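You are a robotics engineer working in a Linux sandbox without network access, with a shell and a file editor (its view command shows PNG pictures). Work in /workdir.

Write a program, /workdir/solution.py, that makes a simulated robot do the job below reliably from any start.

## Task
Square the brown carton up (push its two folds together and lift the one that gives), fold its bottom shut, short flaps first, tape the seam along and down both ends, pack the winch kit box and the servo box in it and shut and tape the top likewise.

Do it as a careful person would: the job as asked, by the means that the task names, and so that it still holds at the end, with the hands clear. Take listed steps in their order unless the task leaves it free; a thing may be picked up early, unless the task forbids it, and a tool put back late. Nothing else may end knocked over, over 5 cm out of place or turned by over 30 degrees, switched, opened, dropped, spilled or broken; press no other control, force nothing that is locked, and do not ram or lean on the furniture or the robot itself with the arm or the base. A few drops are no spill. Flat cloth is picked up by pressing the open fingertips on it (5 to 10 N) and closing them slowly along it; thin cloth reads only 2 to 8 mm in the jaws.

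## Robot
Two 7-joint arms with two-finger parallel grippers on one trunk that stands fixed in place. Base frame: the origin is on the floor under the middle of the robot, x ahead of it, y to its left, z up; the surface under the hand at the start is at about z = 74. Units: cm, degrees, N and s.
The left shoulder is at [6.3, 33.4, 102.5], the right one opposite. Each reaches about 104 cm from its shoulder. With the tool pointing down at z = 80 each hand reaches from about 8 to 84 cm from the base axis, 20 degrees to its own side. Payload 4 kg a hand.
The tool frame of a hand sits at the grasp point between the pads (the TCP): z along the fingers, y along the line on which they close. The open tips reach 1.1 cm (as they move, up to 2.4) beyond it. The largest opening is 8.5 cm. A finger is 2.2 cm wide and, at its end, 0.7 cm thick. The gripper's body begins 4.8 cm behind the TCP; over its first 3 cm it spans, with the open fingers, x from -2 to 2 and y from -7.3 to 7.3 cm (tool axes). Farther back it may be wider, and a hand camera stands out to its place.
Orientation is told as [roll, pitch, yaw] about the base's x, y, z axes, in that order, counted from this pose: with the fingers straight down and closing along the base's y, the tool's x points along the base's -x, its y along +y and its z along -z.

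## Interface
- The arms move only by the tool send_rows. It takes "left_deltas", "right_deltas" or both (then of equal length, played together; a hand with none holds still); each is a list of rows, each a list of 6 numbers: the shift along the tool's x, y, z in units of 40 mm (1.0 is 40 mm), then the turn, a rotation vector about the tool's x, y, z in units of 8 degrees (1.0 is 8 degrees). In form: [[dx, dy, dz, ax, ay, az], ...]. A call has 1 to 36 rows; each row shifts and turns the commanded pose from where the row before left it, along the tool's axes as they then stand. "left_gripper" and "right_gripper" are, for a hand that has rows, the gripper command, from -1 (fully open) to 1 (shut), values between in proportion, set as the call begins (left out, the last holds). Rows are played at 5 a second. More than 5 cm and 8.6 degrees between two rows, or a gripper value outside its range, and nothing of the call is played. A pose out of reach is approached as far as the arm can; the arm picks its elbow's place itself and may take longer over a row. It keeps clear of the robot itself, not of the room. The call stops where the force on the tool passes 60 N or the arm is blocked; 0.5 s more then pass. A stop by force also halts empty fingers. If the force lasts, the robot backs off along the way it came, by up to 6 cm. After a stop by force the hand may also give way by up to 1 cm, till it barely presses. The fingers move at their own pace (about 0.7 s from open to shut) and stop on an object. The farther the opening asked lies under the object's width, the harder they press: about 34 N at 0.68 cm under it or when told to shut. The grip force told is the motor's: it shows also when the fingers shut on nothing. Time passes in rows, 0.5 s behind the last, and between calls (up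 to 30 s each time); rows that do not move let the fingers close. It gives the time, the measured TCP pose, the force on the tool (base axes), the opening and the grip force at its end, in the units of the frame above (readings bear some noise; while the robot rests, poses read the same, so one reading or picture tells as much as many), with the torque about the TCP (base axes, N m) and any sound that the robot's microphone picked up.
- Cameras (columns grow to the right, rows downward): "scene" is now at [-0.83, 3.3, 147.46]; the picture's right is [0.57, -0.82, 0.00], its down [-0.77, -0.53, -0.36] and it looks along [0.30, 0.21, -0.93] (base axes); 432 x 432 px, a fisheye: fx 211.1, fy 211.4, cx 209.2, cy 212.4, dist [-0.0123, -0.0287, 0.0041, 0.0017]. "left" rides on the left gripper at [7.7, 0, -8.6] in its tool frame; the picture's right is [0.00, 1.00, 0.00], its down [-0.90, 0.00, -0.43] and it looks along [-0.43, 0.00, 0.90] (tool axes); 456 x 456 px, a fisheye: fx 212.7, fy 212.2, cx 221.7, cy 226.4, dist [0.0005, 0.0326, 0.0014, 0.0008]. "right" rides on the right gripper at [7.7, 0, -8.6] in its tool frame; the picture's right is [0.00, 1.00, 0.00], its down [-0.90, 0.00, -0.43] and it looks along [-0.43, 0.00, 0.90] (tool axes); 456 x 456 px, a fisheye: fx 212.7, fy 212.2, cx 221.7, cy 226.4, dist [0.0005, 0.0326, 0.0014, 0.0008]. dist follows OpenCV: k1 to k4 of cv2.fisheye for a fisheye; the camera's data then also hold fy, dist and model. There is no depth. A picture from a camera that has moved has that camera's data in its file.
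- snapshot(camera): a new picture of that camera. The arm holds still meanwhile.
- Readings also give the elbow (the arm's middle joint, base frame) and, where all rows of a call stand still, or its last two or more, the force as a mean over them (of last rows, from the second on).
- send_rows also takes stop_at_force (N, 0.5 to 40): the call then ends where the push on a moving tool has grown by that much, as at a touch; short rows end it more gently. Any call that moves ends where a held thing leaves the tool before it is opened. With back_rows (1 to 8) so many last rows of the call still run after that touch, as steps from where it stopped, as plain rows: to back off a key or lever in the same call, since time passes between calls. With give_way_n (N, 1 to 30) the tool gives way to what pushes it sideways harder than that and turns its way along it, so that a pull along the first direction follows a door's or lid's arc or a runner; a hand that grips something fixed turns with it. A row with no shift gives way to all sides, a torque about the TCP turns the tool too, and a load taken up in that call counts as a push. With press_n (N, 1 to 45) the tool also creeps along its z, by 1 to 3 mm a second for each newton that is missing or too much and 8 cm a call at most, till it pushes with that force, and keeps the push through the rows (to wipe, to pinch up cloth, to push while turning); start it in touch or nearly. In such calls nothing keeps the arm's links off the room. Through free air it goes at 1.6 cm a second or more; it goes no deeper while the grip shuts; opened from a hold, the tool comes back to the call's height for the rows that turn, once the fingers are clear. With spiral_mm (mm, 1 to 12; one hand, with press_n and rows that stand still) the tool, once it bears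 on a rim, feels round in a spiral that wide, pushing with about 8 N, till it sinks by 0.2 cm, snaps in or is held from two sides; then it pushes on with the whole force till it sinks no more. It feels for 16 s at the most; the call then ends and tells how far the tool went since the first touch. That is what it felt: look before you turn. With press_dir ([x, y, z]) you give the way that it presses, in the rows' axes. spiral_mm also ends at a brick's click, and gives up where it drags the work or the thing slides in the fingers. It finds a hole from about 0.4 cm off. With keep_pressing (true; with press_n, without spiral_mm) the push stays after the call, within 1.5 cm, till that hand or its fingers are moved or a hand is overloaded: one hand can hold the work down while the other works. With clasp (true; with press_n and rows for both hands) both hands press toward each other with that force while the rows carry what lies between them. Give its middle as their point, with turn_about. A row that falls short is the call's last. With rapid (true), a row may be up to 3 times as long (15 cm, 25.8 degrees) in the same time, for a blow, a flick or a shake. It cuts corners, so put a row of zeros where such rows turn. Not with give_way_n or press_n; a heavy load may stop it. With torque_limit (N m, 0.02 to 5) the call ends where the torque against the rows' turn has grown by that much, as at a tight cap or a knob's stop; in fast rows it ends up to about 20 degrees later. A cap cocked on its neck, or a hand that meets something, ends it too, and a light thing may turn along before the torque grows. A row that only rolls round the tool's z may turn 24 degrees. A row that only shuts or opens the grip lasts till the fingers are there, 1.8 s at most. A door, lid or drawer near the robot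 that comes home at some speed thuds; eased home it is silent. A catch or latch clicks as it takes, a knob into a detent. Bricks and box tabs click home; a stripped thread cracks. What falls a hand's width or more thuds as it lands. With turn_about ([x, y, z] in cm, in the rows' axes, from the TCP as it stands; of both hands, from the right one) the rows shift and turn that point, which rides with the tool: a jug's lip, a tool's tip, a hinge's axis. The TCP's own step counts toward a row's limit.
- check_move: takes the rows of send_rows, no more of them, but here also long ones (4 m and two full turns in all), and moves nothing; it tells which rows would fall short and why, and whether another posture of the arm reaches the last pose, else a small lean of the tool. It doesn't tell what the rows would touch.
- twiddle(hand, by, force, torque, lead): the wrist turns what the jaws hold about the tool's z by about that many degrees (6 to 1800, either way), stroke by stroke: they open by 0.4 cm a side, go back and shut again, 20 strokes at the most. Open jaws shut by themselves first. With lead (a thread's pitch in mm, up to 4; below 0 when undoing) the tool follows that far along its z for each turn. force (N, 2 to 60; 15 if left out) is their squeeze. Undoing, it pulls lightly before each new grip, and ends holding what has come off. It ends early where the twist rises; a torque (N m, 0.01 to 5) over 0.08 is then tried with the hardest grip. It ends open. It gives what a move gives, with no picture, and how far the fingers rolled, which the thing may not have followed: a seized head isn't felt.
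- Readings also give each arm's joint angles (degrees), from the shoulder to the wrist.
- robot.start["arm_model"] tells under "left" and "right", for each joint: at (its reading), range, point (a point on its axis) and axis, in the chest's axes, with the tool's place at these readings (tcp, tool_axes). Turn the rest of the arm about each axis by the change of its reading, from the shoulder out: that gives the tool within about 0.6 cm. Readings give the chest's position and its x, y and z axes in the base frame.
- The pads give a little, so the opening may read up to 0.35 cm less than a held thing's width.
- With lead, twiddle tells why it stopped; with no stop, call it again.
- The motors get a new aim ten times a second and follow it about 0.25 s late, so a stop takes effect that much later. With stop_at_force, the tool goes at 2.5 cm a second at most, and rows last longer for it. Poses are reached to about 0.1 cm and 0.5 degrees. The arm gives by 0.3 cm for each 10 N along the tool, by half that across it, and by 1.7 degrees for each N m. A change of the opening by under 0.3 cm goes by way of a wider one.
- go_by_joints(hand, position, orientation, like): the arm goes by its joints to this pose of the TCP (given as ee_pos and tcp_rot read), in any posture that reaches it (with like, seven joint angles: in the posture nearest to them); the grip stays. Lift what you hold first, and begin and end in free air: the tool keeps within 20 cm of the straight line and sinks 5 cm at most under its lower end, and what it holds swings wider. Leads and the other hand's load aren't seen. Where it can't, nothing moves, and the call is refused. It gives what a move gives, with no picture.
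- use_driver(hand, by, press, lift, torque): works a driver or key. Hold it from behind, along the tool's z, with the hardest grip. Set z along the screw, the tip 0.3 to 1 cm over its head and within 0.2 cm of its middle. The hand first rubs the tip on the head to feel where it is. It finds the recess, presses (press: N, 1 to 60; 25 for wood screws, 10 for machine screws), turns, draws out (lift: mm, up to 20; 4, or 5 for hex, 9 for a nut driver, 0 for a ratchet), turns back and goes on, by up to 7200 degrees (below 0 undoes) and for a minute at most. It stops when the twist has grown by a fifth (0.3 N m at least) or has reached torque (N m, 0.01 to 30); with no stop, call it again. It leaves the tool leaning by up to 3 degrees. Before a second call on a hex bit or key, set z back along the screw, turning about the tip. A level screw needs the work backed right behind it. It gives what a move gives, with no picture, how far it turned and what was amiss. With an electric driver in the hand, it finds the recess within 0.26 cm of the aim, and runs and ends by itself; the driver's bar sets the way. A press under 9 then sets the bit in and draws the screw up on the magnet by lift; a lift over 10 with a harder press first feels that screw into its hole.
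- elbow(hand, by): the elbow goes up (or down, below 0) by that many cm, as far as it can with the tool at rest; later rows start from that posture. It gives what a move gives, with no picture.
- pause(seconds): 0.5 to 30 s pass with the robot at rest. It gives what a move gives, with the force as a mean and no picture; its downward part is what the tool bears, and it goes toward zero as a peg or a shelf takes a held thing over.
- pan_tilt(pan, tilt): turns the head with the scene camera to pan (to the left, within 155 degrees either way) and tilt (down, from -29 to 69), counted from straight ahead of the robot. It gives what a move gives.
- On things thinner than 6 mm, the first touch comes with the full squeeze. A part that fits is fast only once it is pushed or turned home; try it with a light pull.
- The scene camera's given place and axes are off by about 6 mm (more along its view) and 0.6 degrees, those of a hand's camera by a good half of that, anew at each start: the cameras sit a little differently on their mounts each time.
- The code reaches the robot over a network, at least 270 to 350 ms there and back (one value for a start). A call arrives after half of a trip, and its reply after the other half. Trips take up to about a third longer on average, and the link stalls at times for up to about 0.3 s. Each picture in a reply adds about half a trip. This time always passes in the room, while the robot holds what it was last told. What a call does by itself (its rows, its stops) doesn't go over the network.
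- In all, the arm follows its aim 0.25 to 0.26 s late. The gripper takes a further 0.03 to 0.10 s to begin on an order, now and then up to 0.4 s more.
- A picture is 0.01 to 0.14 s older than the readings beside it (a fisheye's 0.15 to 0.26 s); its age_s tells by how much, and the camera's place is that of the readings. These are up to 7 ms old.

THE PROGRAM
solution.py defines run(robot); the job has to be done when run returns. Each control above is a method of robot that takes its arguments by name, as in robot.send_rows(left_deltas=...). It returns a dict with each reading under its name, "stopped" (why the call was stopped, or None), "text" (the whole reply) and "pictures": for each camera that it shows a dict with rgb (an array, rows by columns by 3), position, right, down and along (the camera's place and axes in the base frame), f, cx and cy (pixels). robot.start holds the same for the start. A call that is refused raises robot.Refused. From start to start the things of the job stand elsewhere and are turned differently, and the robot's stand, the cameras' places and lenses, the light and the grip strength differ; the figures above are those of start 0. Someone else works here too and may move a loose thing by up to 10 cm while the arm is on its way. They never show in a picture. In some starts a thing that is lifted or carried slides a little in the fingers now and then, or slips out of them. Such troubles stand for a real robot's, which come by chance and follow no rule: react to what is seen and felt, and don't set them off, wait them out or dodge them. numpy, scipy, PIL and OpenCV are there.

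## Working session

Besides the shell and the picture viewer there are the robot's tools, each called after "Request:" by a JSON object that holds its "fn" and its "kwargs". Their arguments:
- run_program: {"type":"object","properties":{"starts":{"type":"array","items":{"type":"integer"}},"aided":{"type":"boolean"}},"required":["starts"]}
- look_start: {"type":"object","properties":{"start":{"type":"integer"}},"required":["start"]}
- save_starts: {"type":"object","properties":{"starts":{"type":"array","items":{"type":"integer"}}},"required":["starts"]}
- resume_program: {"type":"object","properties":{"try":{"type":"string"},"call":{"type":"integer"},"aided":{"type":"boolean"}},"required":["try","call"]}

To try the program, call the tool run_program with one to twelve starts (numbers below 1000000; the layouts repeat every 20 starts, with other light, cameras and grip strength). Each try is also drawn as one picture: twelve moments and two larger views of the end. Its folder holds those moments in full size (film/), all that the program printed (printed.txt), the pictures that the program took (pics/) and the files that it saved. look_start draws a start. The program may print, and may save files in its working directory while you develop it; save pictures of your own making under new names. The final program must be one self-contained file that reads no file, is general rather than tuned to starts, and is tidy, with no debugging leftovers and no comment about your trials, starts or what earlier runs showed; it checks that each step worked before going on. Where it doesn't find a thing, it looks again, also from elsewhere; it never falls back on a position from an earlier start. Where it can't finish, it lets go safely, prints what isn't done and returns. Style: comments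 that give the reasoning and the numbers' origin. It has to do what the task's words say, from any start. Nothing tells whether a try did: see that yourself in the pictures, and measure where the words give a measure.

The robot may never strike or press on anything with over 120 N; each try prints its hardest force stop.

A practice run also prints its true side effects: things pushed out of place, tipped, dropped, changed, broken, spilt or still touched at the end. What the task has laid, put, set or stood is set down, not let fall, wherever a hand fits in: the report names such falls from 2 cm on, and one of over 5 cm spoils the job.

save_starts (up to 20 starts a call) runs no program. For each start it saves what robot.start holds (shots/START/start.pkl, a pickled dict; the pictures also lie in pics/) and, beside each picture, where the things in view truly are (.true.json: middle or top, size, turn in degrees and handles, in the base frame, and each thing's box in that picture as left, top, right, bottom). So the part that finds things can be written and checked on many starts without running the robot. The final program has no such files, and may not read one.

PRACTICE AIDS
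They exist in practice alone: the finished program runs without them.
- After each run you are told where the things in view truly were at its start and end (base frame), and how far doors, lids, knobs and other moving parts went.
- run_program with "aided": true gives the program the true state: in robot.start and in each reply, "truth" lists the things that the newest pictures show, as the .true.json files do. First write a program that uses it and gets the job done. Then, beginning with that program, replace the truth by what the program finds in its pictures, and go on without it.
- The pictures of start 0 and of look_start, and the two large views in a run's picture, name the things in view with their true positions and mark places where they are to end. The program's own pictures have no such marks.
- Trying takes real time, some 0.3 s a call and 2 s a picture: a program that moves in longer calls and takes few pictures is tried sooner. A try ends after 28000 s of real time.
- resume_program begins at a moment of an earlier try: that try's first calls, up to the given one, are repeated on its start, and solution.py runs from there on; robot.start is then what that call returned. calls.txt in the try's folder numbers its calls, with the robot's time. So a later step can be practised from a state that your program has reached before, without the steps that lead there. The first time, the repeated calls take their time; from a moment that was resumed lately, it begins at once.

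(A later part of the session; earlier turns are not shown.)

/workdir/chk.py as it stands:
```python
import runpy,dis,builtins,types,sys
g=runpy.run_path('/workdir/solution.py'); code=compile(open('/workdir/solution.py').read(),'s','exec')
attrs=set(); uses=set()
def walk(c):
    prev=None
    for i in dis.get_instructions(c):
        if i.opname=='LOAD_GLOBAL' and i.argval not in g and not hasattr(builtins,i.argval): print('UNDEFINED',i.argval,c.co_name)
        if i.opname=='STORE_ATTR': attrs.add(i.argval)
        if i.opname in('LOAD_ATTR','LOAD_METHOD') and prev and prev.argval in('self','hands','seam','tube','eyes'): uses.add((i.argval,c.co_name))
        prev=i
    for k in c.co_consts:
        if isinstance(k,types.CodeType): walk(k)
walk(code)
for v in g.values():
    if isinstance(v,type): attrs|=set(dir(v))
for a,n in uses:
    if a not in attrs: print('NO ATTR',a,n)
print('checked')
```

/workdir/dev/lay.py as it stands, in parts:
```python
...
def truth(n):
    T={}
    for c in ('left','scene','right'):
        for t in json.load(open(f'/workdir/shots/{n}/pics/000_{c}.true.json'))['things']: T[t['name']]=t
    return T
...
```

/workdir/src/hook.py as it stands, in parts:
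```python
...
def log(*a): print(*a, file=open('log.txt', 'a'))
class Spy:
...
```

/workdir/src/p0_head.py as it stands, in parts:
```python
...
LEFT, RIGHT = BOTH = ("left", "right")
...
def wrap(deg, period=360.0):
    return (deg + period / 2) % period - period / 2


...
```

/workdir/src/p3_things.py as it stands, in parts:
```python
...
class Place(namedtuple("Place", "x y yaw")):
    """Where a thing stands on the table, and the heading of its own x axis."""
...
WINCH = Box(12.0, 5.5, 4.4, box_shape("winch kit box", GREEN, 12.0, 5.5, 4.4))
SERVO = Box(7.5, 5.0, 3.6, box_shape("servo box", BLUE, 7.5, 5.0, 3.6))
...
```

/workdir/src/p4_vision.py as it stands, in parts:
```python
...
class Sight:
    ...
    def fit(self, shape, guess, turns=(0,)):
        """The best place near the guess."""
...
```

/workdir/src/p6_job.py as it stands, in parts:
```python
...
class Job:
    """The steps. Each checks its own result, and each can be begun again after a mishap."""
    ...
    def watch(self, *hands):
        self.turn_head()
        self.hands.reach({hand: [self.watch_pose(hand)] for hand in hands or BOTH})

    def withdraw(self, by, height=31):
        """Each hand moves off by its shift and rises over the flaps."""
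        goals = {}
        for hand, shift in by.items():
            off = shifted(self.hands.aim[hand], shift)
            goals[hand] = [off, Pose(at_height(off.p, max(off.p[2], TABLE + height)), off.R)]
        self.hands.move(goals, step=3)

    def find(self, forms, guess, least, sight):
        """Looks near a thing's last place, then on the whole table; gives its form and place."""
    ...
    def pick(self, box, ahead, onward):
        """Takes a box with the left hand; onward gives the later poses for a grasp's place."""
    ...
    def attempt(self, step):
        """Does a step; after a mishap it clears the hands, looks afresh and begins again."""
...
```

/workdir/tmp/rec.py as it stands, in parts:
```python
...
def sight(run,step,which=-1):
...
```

View /workdir/runs/078_start1002/film.png

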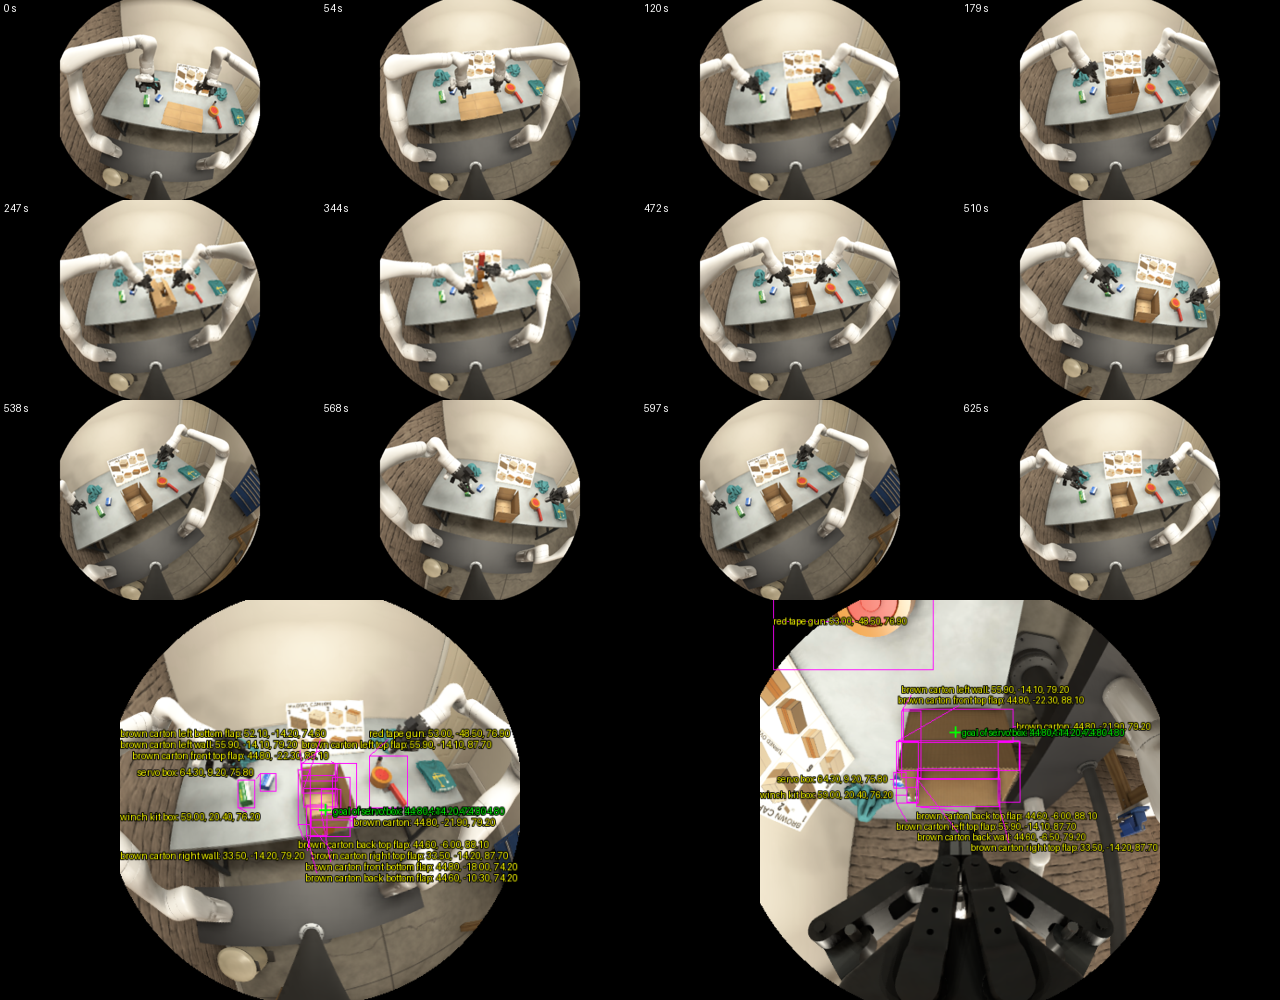

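View /workdir/runs/078_start1007/film.png

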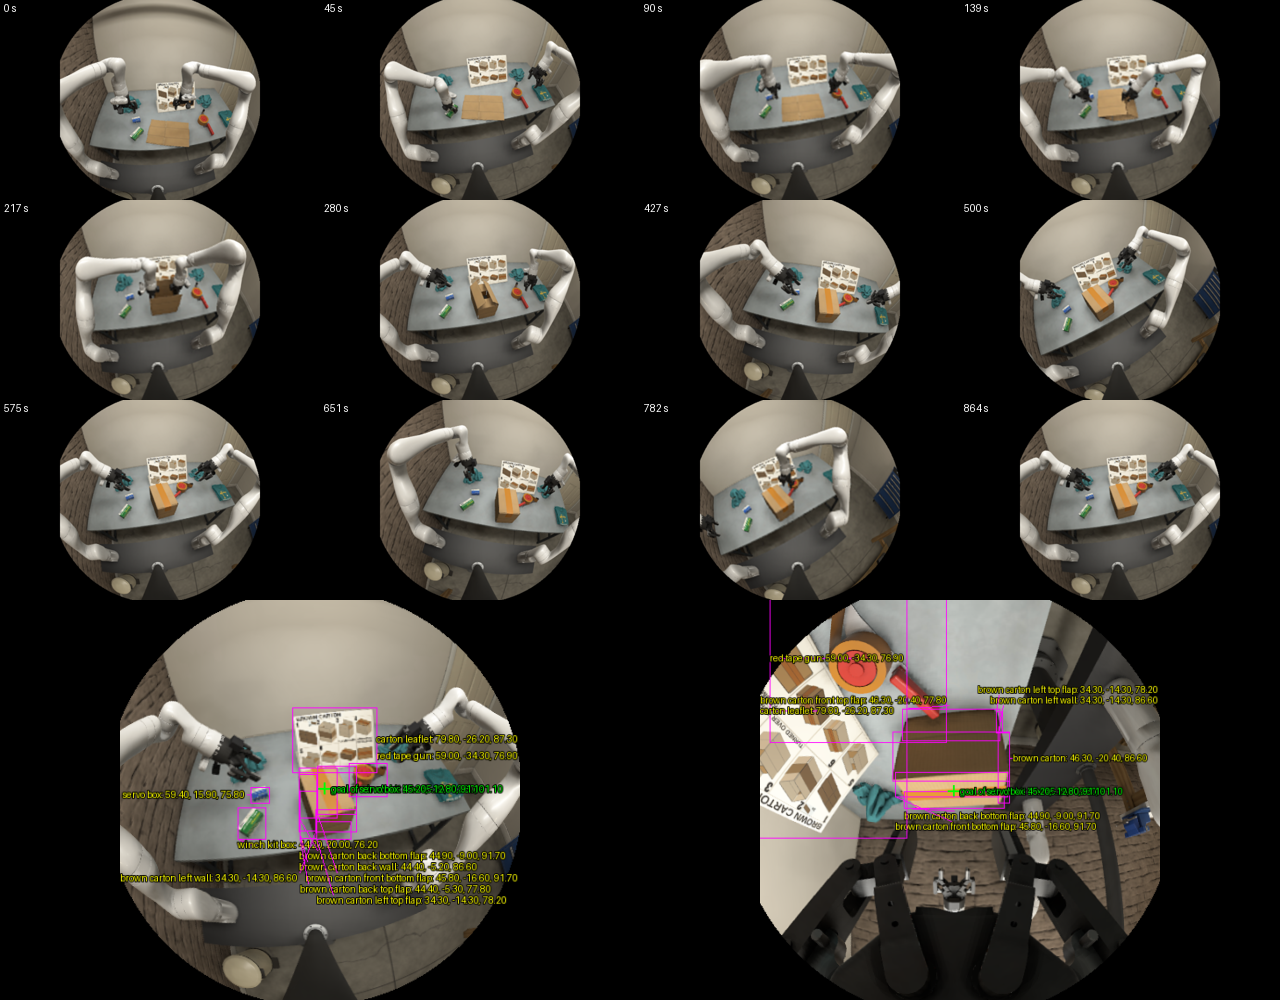

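```bash
cd /workdir && cat rs.py; cat src/hook.py; cat src/x_job.py; cat bd.sh; ls dev tmp | head -80
```

```text
#!/usr/bin/env python3
"""rs.py [rundir step] [last]: builds solution.py (dev), resuming at a step"""
import sys,glob,base64,re,subprocess
a=sys.argv[1:]; x=open('/workdir/src/x_job.py').read()
if len(a)>=2:
    d=glob.glob(f'/workdir/runs/{a[0]}*')[0]; raw=open(f'{d}/state{int(a[1]):02d}.pkl','rb').read()
    x=x.replace('STATE = None',f'STATE = {base64.b64encode(raw)!r}').replace('FIRST, LAST = 0, 99',f'FIRST, LAST = {a[1]}, {a[2] if len(a)>2 else 99}')
    print(d,[l for l in open(d+'/log.txt') if l.startswith(f'== {int(a[1])} ')])
elif a: x=x.replace('FIRST, LAST = 0, 99',f'FIRST, LAST = 0, {a[0]}')
open('/workdir/tmp/x_run.py','w').write(x); subprocess.run(['/workdir/bd.sh','tmp/x_run.py'])

# ======================= DEV HOOK =======================
import pickle, time as _time, traceback, base64
np.set_printoptions(precision=2, suppress=True, linewidth=200)
def log(*a): print(*a, file=open('log.txt', 'a'))
class Spy:
    def __init__(s, r, n0=0):
        s._r = r; s.start = r.start; s.Refused = r.Refused; s.n = n0; s.last = r.start; s.tag = ''; s.truth = {}; s.seen = {}; s.verbose = True
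        if 'arm_model' not in s.start: s.start = dict(s.start); s.start.update(ARM0)
    def __getattr__(s, name):
        f = getattr(s._r, name)
        def g(**k):
            try: r = f(**k)
            except s.Refused as e: log('REFUSED', name, e); raise
            s.n += 1
            if 'left_ee_pos' in r: s.last = r
            if name == 'snapshot':
                tr = r.get('truth'); tr = tr['things'] if isinstance(tr, dict) else tr
                T = {t['name']: t for t in tr or []}; s.truth.update(T); s.seen = T
                pic = r['pictures'][k['camera']]
                if k['camera'] == 'scene': log(f'  #{s.n} look', truth_line({a: b for a, b in T.items() if a.startswith('brown')}))
                pickle.dump(dict(pic=pic, truth=T, cam=k['camera'], tag=s.tag, reading={a: b for a, b in s.last.items() if a.startswith(('left_', 'right_', 'time'))}), open(f"v{s.n:03d}_{s.tag}_{k['camera']}.pkl", 'wb'))
            elif name == 'check_move': s.verbose and log(f'  #{s.n} check', r['text'][:200])
            elif s.verbose:
                hs = [h for h in BOTH if h + '_deltas' in k or k.get('hand') == h]
                o = ' '.join(f'{a}={b}' for a, b in k.items() if a in ('press_n', 'stop_at_force', 'clasp', 'keep_pressing'))
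                t = f"  #{s.n} {r.get('time_s', 0):.0f}s {name[:4]}{len(k.get(hs[0] + '_deltas', [])) if hs else ''} {o}"
                for h in hs:
                    t += f" {h[0].upper()}{np.round(r[h + '_ee_pos'], 1).tolist()} F{r[h + '_wrist_force']} g{r[h + '_finger_gap']} q{np.round(r[h + '_joint angles']).astype(int).tolist()}".replace(', ', ',')
                ex = [l for l in r.get('text', '').split('\n') if l.strip() and not l.startswith(('left_', 'right_', 'time_s', 'chest', 'head', 'truth', 'left joints', 'right joints', 'stops so far'))]
                log(t, ('!! ' + ' | '.join(ex)[:230]) if ex else '')
            return r
        return g
def truth_line(T):
    s = ''
    for n, t in sorted(T.items()):
        if 'now' in t and n.startswith('brown') and abs(t['now']) > 2: s += n.replace('brown carton ', '').replace(' flap', '').replace('bottom', 'B').replace('top', 'T').replace(' wall', 'W').replace(' ', '') + f"={t['now']:.0f} "
    for n in ('brown carton', 'red tape gun', 'winch kit box', 'servo box'):
        if n in T: t = T[n]; s += f"| {n[:3]} {t['centre']} y{t['yaw']:.0f} t{t['tilt']} "
    return s
ARM0={'arm_model': {'left': {'at': [0.3, 34.49, -42.75, 70.79, 22.79, 83.01, 139.45], 'range': [[-175.0, 175.0], [-126.0, 126.0], [-175.0, 175.0], [2.0, 145.0], [-175.0, 175.0], [-117.0, 117.0], [-175.0, 175.0]], 'point': [[6.0, 33.0, -12.84], [6.0, 33.54, 0.0], [17.92, 34.11, 17.34], [29.47, 33.58, 34.92], [44.84, 19.67, 32.64], [52.82, 12.83, 31.35], [52.81, 12.81, 14.6]], 'axis': [[0.0, 0.0, -1.0], [0.0053, 1.0, 0.0], [0.5663, -0.003, 0.8242], [0.5634, 0.7313, -0.3844], [0.7544, -0.645, -0.1215], [0.6498, 0.7601, 0.0], [0.0001, -0.0001, -1.0]], 'slides': [False, False, False, False, False, False, False], 'tcp': [52.81, 12.81, 0.4], 'tool_axes':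 [[-1.0, -0.0004, -0.0001], [-0.0004, 1.0, -0.0001], [0.0001, -0.0001, -1.0]]}, 'right': {'at': [-39.38, 32.76, -79.32, 84.62, 32.15, 88.76, 141.26], 'range': [[-175.0, 175.0], [-126.0, 126.0], [-175.0, 175.0], [2.0, 145.0], [-175.0, 175.0], [-117.0, 117.0], [-175.0, 175.0]], 'point': [[6.0, -33.0, -12.84], [5.66, -33.42, 0.0], [14.05, -41.13, 17.69], [22.52, -47.93, 35.72], [38.44, -34.46, 35.63], [46.69, -27.82, 35.41], [46.7, -27.8, 18.66]], 'axis': [[0.0, 0.0, 1.0], [0.6344, 0.773, 0.0], [-0.4182, 0.3433, -0.841], [-0.5212, 0.6675, 0.5317], [-0.7799, -0.6256, 0.0209], [-0.6257, 0.78, -0.0003], [-0.0008, -0.0002, 1.0]], 'slides': [False, False, False, False, False, False, False], 'tcp': [46.71, -27.8, 4.46], 'tool_axes': [[-1.0, 0.0, -0.0008], [0.0, 1.0, 0.0002], [0.0008, 0.0002, -1.0]]}}, 'chest position': [0.0, -0.01, 102.48]}
import sys as _sys, types as _types
_m = _sys.modules['sol'] = _types.ModuleType('sol')
for _c in (Pose, Place, Shape, Box): _c.__module__ = 'sol'; setattr(_m, _c.__name__, _c)
_sw = swapped_share
def swapped_share(a, b):
    x = _sw(a, b); log(f'  SWAP {x:.2f}'); return x
STATE = None
FIRST, LAST = 0, 99
def print(*a, **k):
    import builtins
    if 'file' in k: builtins.print(*a, **k)
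    else: log('PRINT', *a)
def run(robot):
    r = Spy(robot)
    job = Job.__new__(Job)
    if STATE:
        st = pickle.loads(base64.b64decode(STATE)); r.n = st['n']
        job.hands = Hands(r); job.eyes = Eyes.__new__(Eyes); job.eyes.hands = job.hands
        job.__dict__.update(st['job']); job.eyes.error, job.eyes.table = st['eyes']; job.hands.loaded = st['loaded']
    else: job.__init__(r)
    def spy_find(forms, guess, least, sight):
        t0 = _time.process_time(); fits = []
        for m in ('fit', 'search'):
            def wrapit(f, m=m):
                def g(*a):
                    x = f(*a); fits.append(f'{m[0]}{x.share:.2f}'); return x
                return g
            setattr(sight, m, wrapit(getattr(Sight, m).__get__(sight)))
        name = next(iter(forms.values())).name
        try: form, p = Job.find(job, forms, guess, least, sight)
        except Trouble: log(f'  SEE#{r.n} {name} NOT FOUND', *fits, ' TRUE', truth_line(r.seen)); raise
        log(f'  SEE#{r.n} {name} [{form}] {p.x:.2f},{p.y:.2f},{p.yaw:.1f}', *fits, f't{_time.process_time()-t0:.1f}  TRUE', truth_line(r.seen))
        return form, p
    job.find = spy_find
    for i, (name, step) in enumerate(job.steps()):
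        if not FIRST <= i <= LAST: continue
        r.tag = f's{i:02d}'
        pickle.dump(dict(n=r.n, job={k: v for k, v in job.__dict__.items() if k not in ('hands', 'eyes', 'find') and not callable(v)}, eyes=(job.eyes.error, job.eyes.table), loaded=job.hands.loaded), open(f'state{i:02d}.pkl', 'wb'))
        log(f'== {i} {name} call {r.n} t={r.last.get("time_s", 0):.0f}')
        try: ok = job.attempt(step)
        except Exception as e: ok = False; log(traceback.format_exc())
        if not ok:
            log('FAILED', name)
            for c in Eyes.CAMERAS: job.hands.picture(c)
            log(truth_line(r.truth)); return
    log(f'== END t={r.last.get("time_s", 0):.0f}', truth_line(r.truth))
    if LAST >= 15:
        r.tag = 'end'; H = job.hands; c = job.carton
        for sgn in (1, -1):
            try:
                w = c.along * sgn
                H.reach({LEFT: [Pose(c.point(sgn * 13, 2, 24), frame(-Z * cos(15) - w * sin(15), w + 0.6 * c.across))]}, {LEFT: OPEN})
                H.picture(LEFT)
            except Trouble as e: log('inspect', e)
        job.watch()
#!/bin/bash
cd /workdir; cat src/p[0-9]*.py src/hook.py "$@" > solution.py && python3 chk.py
dev:
base.py
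close.py
e1.py
e10.py
e11.py
e12.py
e13.py
e14.py
e15.py
e16.py
e17.py
e18.py
e19.py
e2.py
e20.py
e21.py
e22.py
e23.py
e24.py
e25.py
e26.py
e27.py
e28.py
e29.py
e3.py
e4.py
e5.py
e6.py
e7.py
e8.py
e9.py
flap.py
gun.py
kin.py
lay.py
nw.py
sq.py
turn.py
vis.py

tmp:
a.png
all_left.png
all_right.png
all_scene.png
b.png
c1.py
c2.py
c3.py
com.py
ed.py
g.py
gaps.py
hub.npy
hub.py
inhand.py
k.py
k1.py
k10.py
k2.py
k3.py
k3a.txt
k3b.txt
k3c.txt
k4.py
k5.py
k6.py
k7.py
k8.py
k9.py
l.py
lat.py
lay.png
m.png
o.py
o2.py
q.png
rec.py
sw.sh
```

```bash
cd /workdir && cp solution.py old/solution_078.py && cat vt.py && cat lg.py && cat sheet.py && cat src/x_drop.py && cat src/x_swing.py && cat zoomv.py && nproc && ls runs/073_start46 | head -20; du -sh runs
```

```text
"""offline vision test helpers"""
import sys,pickle,glob,time,types
import numpy as np,cv2
from PIL import Image
src=''.join(open(f).read() for f in sorted(glob.glob('/workdir/src/p[0-9]*.py')))+open('/workdir/src/hook.py').read()
exec(compile(src,'sol','exec'))
class FakeHands(Hands):
    def __init__(s,reading): s.reading=reading; s.arm={h:Arm(ARM0,h) for h in BOTH}
def load(files,tables=None):
    vs=[];T={}
    for f in files:
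        d=pickle.load(open(f,'rb')); v=View(d['cam'],d['pic'],robot_balls(FakeHands(d['reading']),d['cam'])); v.table=tables[d['cam']] if tables else v.table_colour(); vs.append(v); T.update(d['truth'])
    return vs,T
PAL=np.array([[255,0,255],[128,128,128],[255,255,255],[80,80,80],[30,30,30],[200,140,60],[255,0,0],[0,200,0],[0,0,255],[0,180,180]],np.uint8)
def cls(v): return PAL[colour_classes(v.rgb,v.table)*v.clear]
def draw(v,shape,place,im=None):
    im=v.rgb.copy() if im is None else im; P=standing_at(place)
    for _,faces in shape.parts:
        for f in faces:
            pts=hullpts(v,f@P.R.T+P.p)
            cv2.polylines(im,[np.rint(v.project(pts)*16).astype(np.int32)],True,(255,0,255),1,cv2.LINE_AA,4)
    return im
def sheet(ims,cols,out='/workdir/tmp/a.png',s=440):
    ims=[cv2.resize(i,(s,s),interpolation=cv2.INTER_AREA) for i in ims]
    while len(ims)%cols: ims.append(ims[0]*0)
    Image.fromarray(np.vstack([np.hstack(ims[i:i+cols]) for i in range(0,len(ims),cols)])).save(out)
def flat_truth(T):
    t=T['brown carton inside']; yaw=t['yaw']; ef=heading(yaw+90); el=np.cross(Z,ef); c=vec(*t['top'])+ef*4.5-el*7.5
    return Place(c[0],c[1],yaw)
def tp(t): return Place(*t['centre'][:2],t['yaw'])
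def err(p,t,per=360): return f"{p.x-t.x:5.2f} {p.y-t.y:5.2f} {wrap(p.yaw-t.yaw,per):5.1f}"
def views(d,files):
    sts=sorted(glob.glob(d+'/state*.pkl'))
    vs,T=load(files)
    return vs,T
def gun_pose(t):
    c=np.array(t['centre']); h=np.array(t['handles'][0])
    def R(v): return gun_axes(*v)
    def cost(v):
        r=R(v); return np.sum((r@vec(-9.3,-1.7,0)-(h-c))**2)+((math.degrees(math.acos(np.clip(r[2,2],-1,1)))-t['tilt'])/6)**2+(wrap(v[0]-t['yaw'])/6*math.hypot(r[0,0],r[1,0]))**2
    b=min((minimize(cost,[t['yaw'],0,ro],method='Nelder-Mead') for ro in (0,90,180,-90)),key=lambda m:m.fun)
    return Pose(c-R(b.x)@vec(0,0,2.9),R(b.x)),b.x,b.fun
def drawp(v,shape,P,im=None,sc=1):
    im=v.rgb.copy() if im is None else im
    im=cv2.resize(im,None,fx=sc,fy=sc,interpolation=cv2.INTER_CUBIC)
    for _,faces in shape.parts:
        for f in faces:
            pts=hullpts(v,f@P.R.T+P.p)
            cv2.polylines(im,[np.rint(((v.project(pts)+.5)*sc-.5)*16).astype(np.int32)],True,(255,0,255),1,cv2.LINE_AA,4)
    return im
def around(v,im,p,sc,size=330):
    c=(v.project(p)*sc).astype(int); im=np.pad(im,((size,size),(size,size),(0,0)))
    c=np.clip(c,0,im.shape[0]-2*size)+size
    return im[c[1]-size//2:c[1]+size//2,c[0]-size//2:c[0]+size//2]

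def hullpts(v,f):
    A=frame(f.mean(0)-v.position,v.axes[0]).T; l=(f-v.position)@A.T
    f=f[cv2.convexHull((1000*l[:,:2]/l[:,2:]).astype(np.float32),returnPoints=False)[:,0]]
    return np.vstack([np.linspace(a,b,6) for a,b in zip(f,np.roll(f,-1,0))])
#!/usr/bin/env python3
"""lg.py run[_start] [steps a-b] [-v]: log digest"""
import sys,glob,re
a=[x for x in sys.argv[1:] if x!='-v']; v='-v' in sys.argv
lo,hi=(map(int,(a[1].split('-')*2)[:2]) if len(a)>1 else (0,99))
for d in sorted(glob.glob(f'/workdir/runs/{a[0]}*')):
    if '_start' in a[0] and not d.endswith(a[0]): continue
    print('#####',d[14:]); st=0
    for l in open(d+'/log.txt'):
        l=l.rstrip(); m=re.match(r'== (\d+)',l)
        if m: st=int(m[1])
        if not(lo<=st<=hi) and not l.startswith('FAILED'): continue
        if l.startswith('  #'):
            if not v: continue
            l=re.sub(r'!! stopped: stopped in row (\d+) of (\d+)[^|]*?(grew|changed)[^|]*',r'!T\1/\2',l).replace('stop_at_force','saf').replace('press_n','pr')
        if 'SEE' in l:
            k=l.split()[1][:3]; head,t=l.split('TRUE'); parts=t.split('|')
            l=head+(parts[0] if k=='car' else '')+''.join(p for p in parts[1:] if p.strip().startswith({'car':'bro','tap':'red'}.get(k,k)))
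        print(l[:250])
import sys,pickle,numpy as np,cv2
from PIL import Image
out,scale,cols=sys.argv[1],float(sys.argv[2]),int(sys.argv[3]); ims=[]
for f in sys.argv[4:]:
    d=pickle.load(open(f,'rb')); im=(d['pic'] if 'pic' in d else d)['rgb']; s=int(440*scale)
    im=cv2.resize(im,(s,s),interpolation=cv2.INTER_AREA if scale<1 else cv2.INTER_CUBIC)
    cv2.putText(im,f.replace('runs/','').replace('start','').replace('.pkl',''),(2,11),0,.4,(255,255,0),1); ims.append(im)
while len(ims)%cols: ims.append(ims[0]*0)
Image.fromarray(np.vstack([np.hstack(ims[i:i+cols]) for i in range(0,len(ims),cols)])).save(out)
PIECE = 2
def run(robot):
    r=Spy(robot); H=Hands(r); H.loaded.add(RIGHT)
    def trace(tag):
        H.picture(RIGHT); t=r.seen.get('red tape gun'); G=held_gun(H.pose(RIGHT))
        if not t: log(tag,'unseen'); return
        o=G.p-G.R@ROLLER
        log('T',tag,'centre',G.R.T@(np.array(t['centre'])-o)-vec(0,0,2.9),'handle',G.R.T@(np.array(t['handles'][0])-o)-vec(-9.3,-1.7,2.9),'tilt',t['tilt'],'T',H.reading['right_ft_torque'],'grip',H.reading['right_grip_force'])
    trace('start')
    flat,*rolled,hanging=raising(Place(47.25,-53.2,0.0),Place(45,-14,90))
    path=through(H.aim[RIGHT],*map(holding,[shifted(rolled[-1],8*Z),shifted(rolled[-1],4*Z)]),step=3,turn=6,pivot=HELD_ROLLER)
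    try:
        for i in range(0,len(path),PIECE):
            H.play({RIGHT:path[i:i+PIECE]}); trace(i)
    except Trouble as e: log('TROUBLE',e); trace('after')
def run(robot):
    r=Spy(robot); r.verbose=False
    job=Job(r); job.survey(); H=job.hands; home0=job.gun
    def truth():
        H.picture(RIGHT); t=r.seen.get('red tape gun')
        if not t: H.picture('scene'); t=r.seen.get('red tape gun')
        return t
    def trace(tag):
        t=truth(); P=H.pose(RIGHT)
        if not t: log('   ',tag,'unseen'); return
        c,h=np.array(t['centre']),np.array(t['handles'][0])
        # x axis: the handle point is (-9.3,-1.7) from the centre
        u=unit(c-h); tail=h-3.5*u
        log('   ',tag,'P',np.round(P.p,1),'tail in tool',np.round(P.R.T@(tail-P.p),1),'u in tool',np.round(P.R.T@u,2),'slope',round(math.degrees(math.asin(-u[2]))),'tilt',t['tilt'],'F',H.reading['right_wrist_force'],'T',H.reading['right_ft_torque'],'gap',H.gap(RIGHT),'grip',H.reading['right_grip_force'])
    def take_home(path,gap):
        H.loaded.add(RIGHT); trace('grasp')
        pts=through(H.aim[RIGHT],*path[:-1],step=2.5,turn=6)
        for i in range(0,len(pts),9):
            H.play({RIGHT:pts[i:i+9]}); trace(i)
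        job.set_down(RIGHT,path[-1],gap,99); job.withdraw({RIGHT:-9*path[-1].R[:,2]},22)
    job.take_home=take_home
    homes=[Place(home0.x+6,min(home0.y,-50),-35),Place(home0.x,home0.y-2,home0.yaw)]*3
    for k,flip in enumerate([1,0,1,0]):
        try:
            gun=job.find_fallen_gun(); t=r.truth['red tape gun']
            log('SWING',k,flip,t['centre'],t['yaw'],t['tilt'],'handle err',np.round(gun.p+gun.R@vec(-9.3,-1.7,2.9)-t['handles'][0],1))
            job.gun_home=homes[k]
            if abs(gun.R[2,2])>.7:
                if flip and gun.R[2,2]>0:
                    R=gun.R@rot(X,180); gun=Pose(gun.p+gun.R@TAIL-R@TAIL,R)
                job.swing_gun_home(gun)
            else: job.carry_gun_home(gun)
        except Trouble as e:
            log('TROUBLE',e); H.loaded.clear(); job.withdraw({RIGHT:3*Z})
    job.overview(); t=r.truth['red tape gun']; log('END',t['centre'],t['yaw'],t['tilt'])
#!/usr/bin/env python3
"""zoomv.py out half_deg px cols x,y,z files...: pinhole redraw of saved views around a point (or 'c' = carton from truth)"""
import sys,pickle,numpy as np,cv2,math
from PIL import Image
out,size,px,cols,pt=sys.argv[1],float(sys.argv[2]),int(sys.argv[3]),int(sys.argv[4]),sys.argv[5]; ims=[]
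for f in sys.argv[6:]:
    d=pickle.load(open(f,'rb')); p=d['pic']
    pos=np.array(p['position'],float); ax=np.array([p[k] for k in('right','down','along')],float)
    c=np.array(list(map(float,pt.split(','))))
    z=c-pos; dist=np.linalg.norm(z); z/=dist
    up=np.array([0,0,1.]) if abs(z[2])<.97 else np.array([1.,0,0])
    x=np.cross(z,up); x/=np.linalg.norm(x); y=np.cross(z,x)
    s=(np.arange(px)-px/2)/(px/2)*min(size/dist,1.3)
    u,v=np.meshgrid(s,s); rays=u[...,None]*x+v[...,None]*y+z
    l=rays@ax.T; off=np.hypot(l[...,0],l[...,1])+1e-9; a=np.arctan2(off,l[...,2]); a=a*np.polyval(np.r_[p['dist'][::-1],1.],a**2)
    pix=np.array([p['cx'],p['cy']])+np.array([p['f'],p['fy']])*l[...,:2]*(a/off)[...,None]
    im=cv2.remap(p['rgb'],pix.astype(np.float32),None,cv2.INTER_CUBIC)
    cv2.putText(im,f.replace('runs/','').replace('start','').replace('.pkl',''),(2,11),0,.4,(255,255,0),1); ims.append(im)
while len(ims)%cols: ims.append(ims[0]*0)
Image.fromarray(np.vstack([np.hstack(ims[i:i+cols]) for i in range(0,len(ims),cols)])).save(out)
2
calls.txt
film.png
log.txt
printed.txt
solution.py
state00.pkl
state01.pkl
state02.pkl
state03.pkl
state04.pkl
state05.pkl
state06.pkl
state07.pkl
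state08.pkl
state09.pkl
state10.pkl
state11.pkl
state12.pkl
state13.pkl
state14.pkl
3.7G	runs
```

```bash
cd /workdir && cat > src/x_boxes.py <<'E'
def run(robot):
    r=Spy(robot); r.verbose=False
    job=Job(r); H=job.hands; r.tag='s00'
    def spy_find(forms, guess, least, sight):
        name = next(iter(forms.values())).name
        sh = sight.fit(forms[0], guess).share if guess else -9
        try: form, p = Job.find(job, forms, guess, least, sight)
        except Trouble:
            log(f'  SEE#{r.n} {name} NOT FOUND {sh:.2f}')
            if name not in r.truth: raise
            t=r.truth[name]; return 0, Place(*t['centre'][:2], t['yaw'])
        t=r.truth.get(name)
        if t: log(f"  SEE#{r.n} {name} {sh:.2f} err {p.x-t['centre'][0]:.2f} {p.y-t['centre'][1]:.2f} {wrap(p.yaw-t['yaw']):.1f}")
        return form, p
    job.find = spy_find
    job.attempt(job.survey)
    pickle.dump(dict(eyes=(job.eyes.error, job.eyes.table), job={k: v for k, v in job.__dict__.items() if k not in ('hands', 'eyes', 'find') and not callable(v)}), open('state01.pkl','wb'))
    class Stop(Exception): pass
    def grip(*a): raise Stop
    job.grip=grip; job.tries=0
    job.watch()
    for box in (WINCH,SERVO):
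        r.tag='s09' if box is WINCH else 's10'
        try: job.pick(box,1.45,lambda p:[])
        except Stop: pass
        except Trouble as e: log('TROUBLE',e)
        job.withdraw({LEFT:5*Z},20)
E
./bd.sh src/x_boxes.py
```

```text
checked
```

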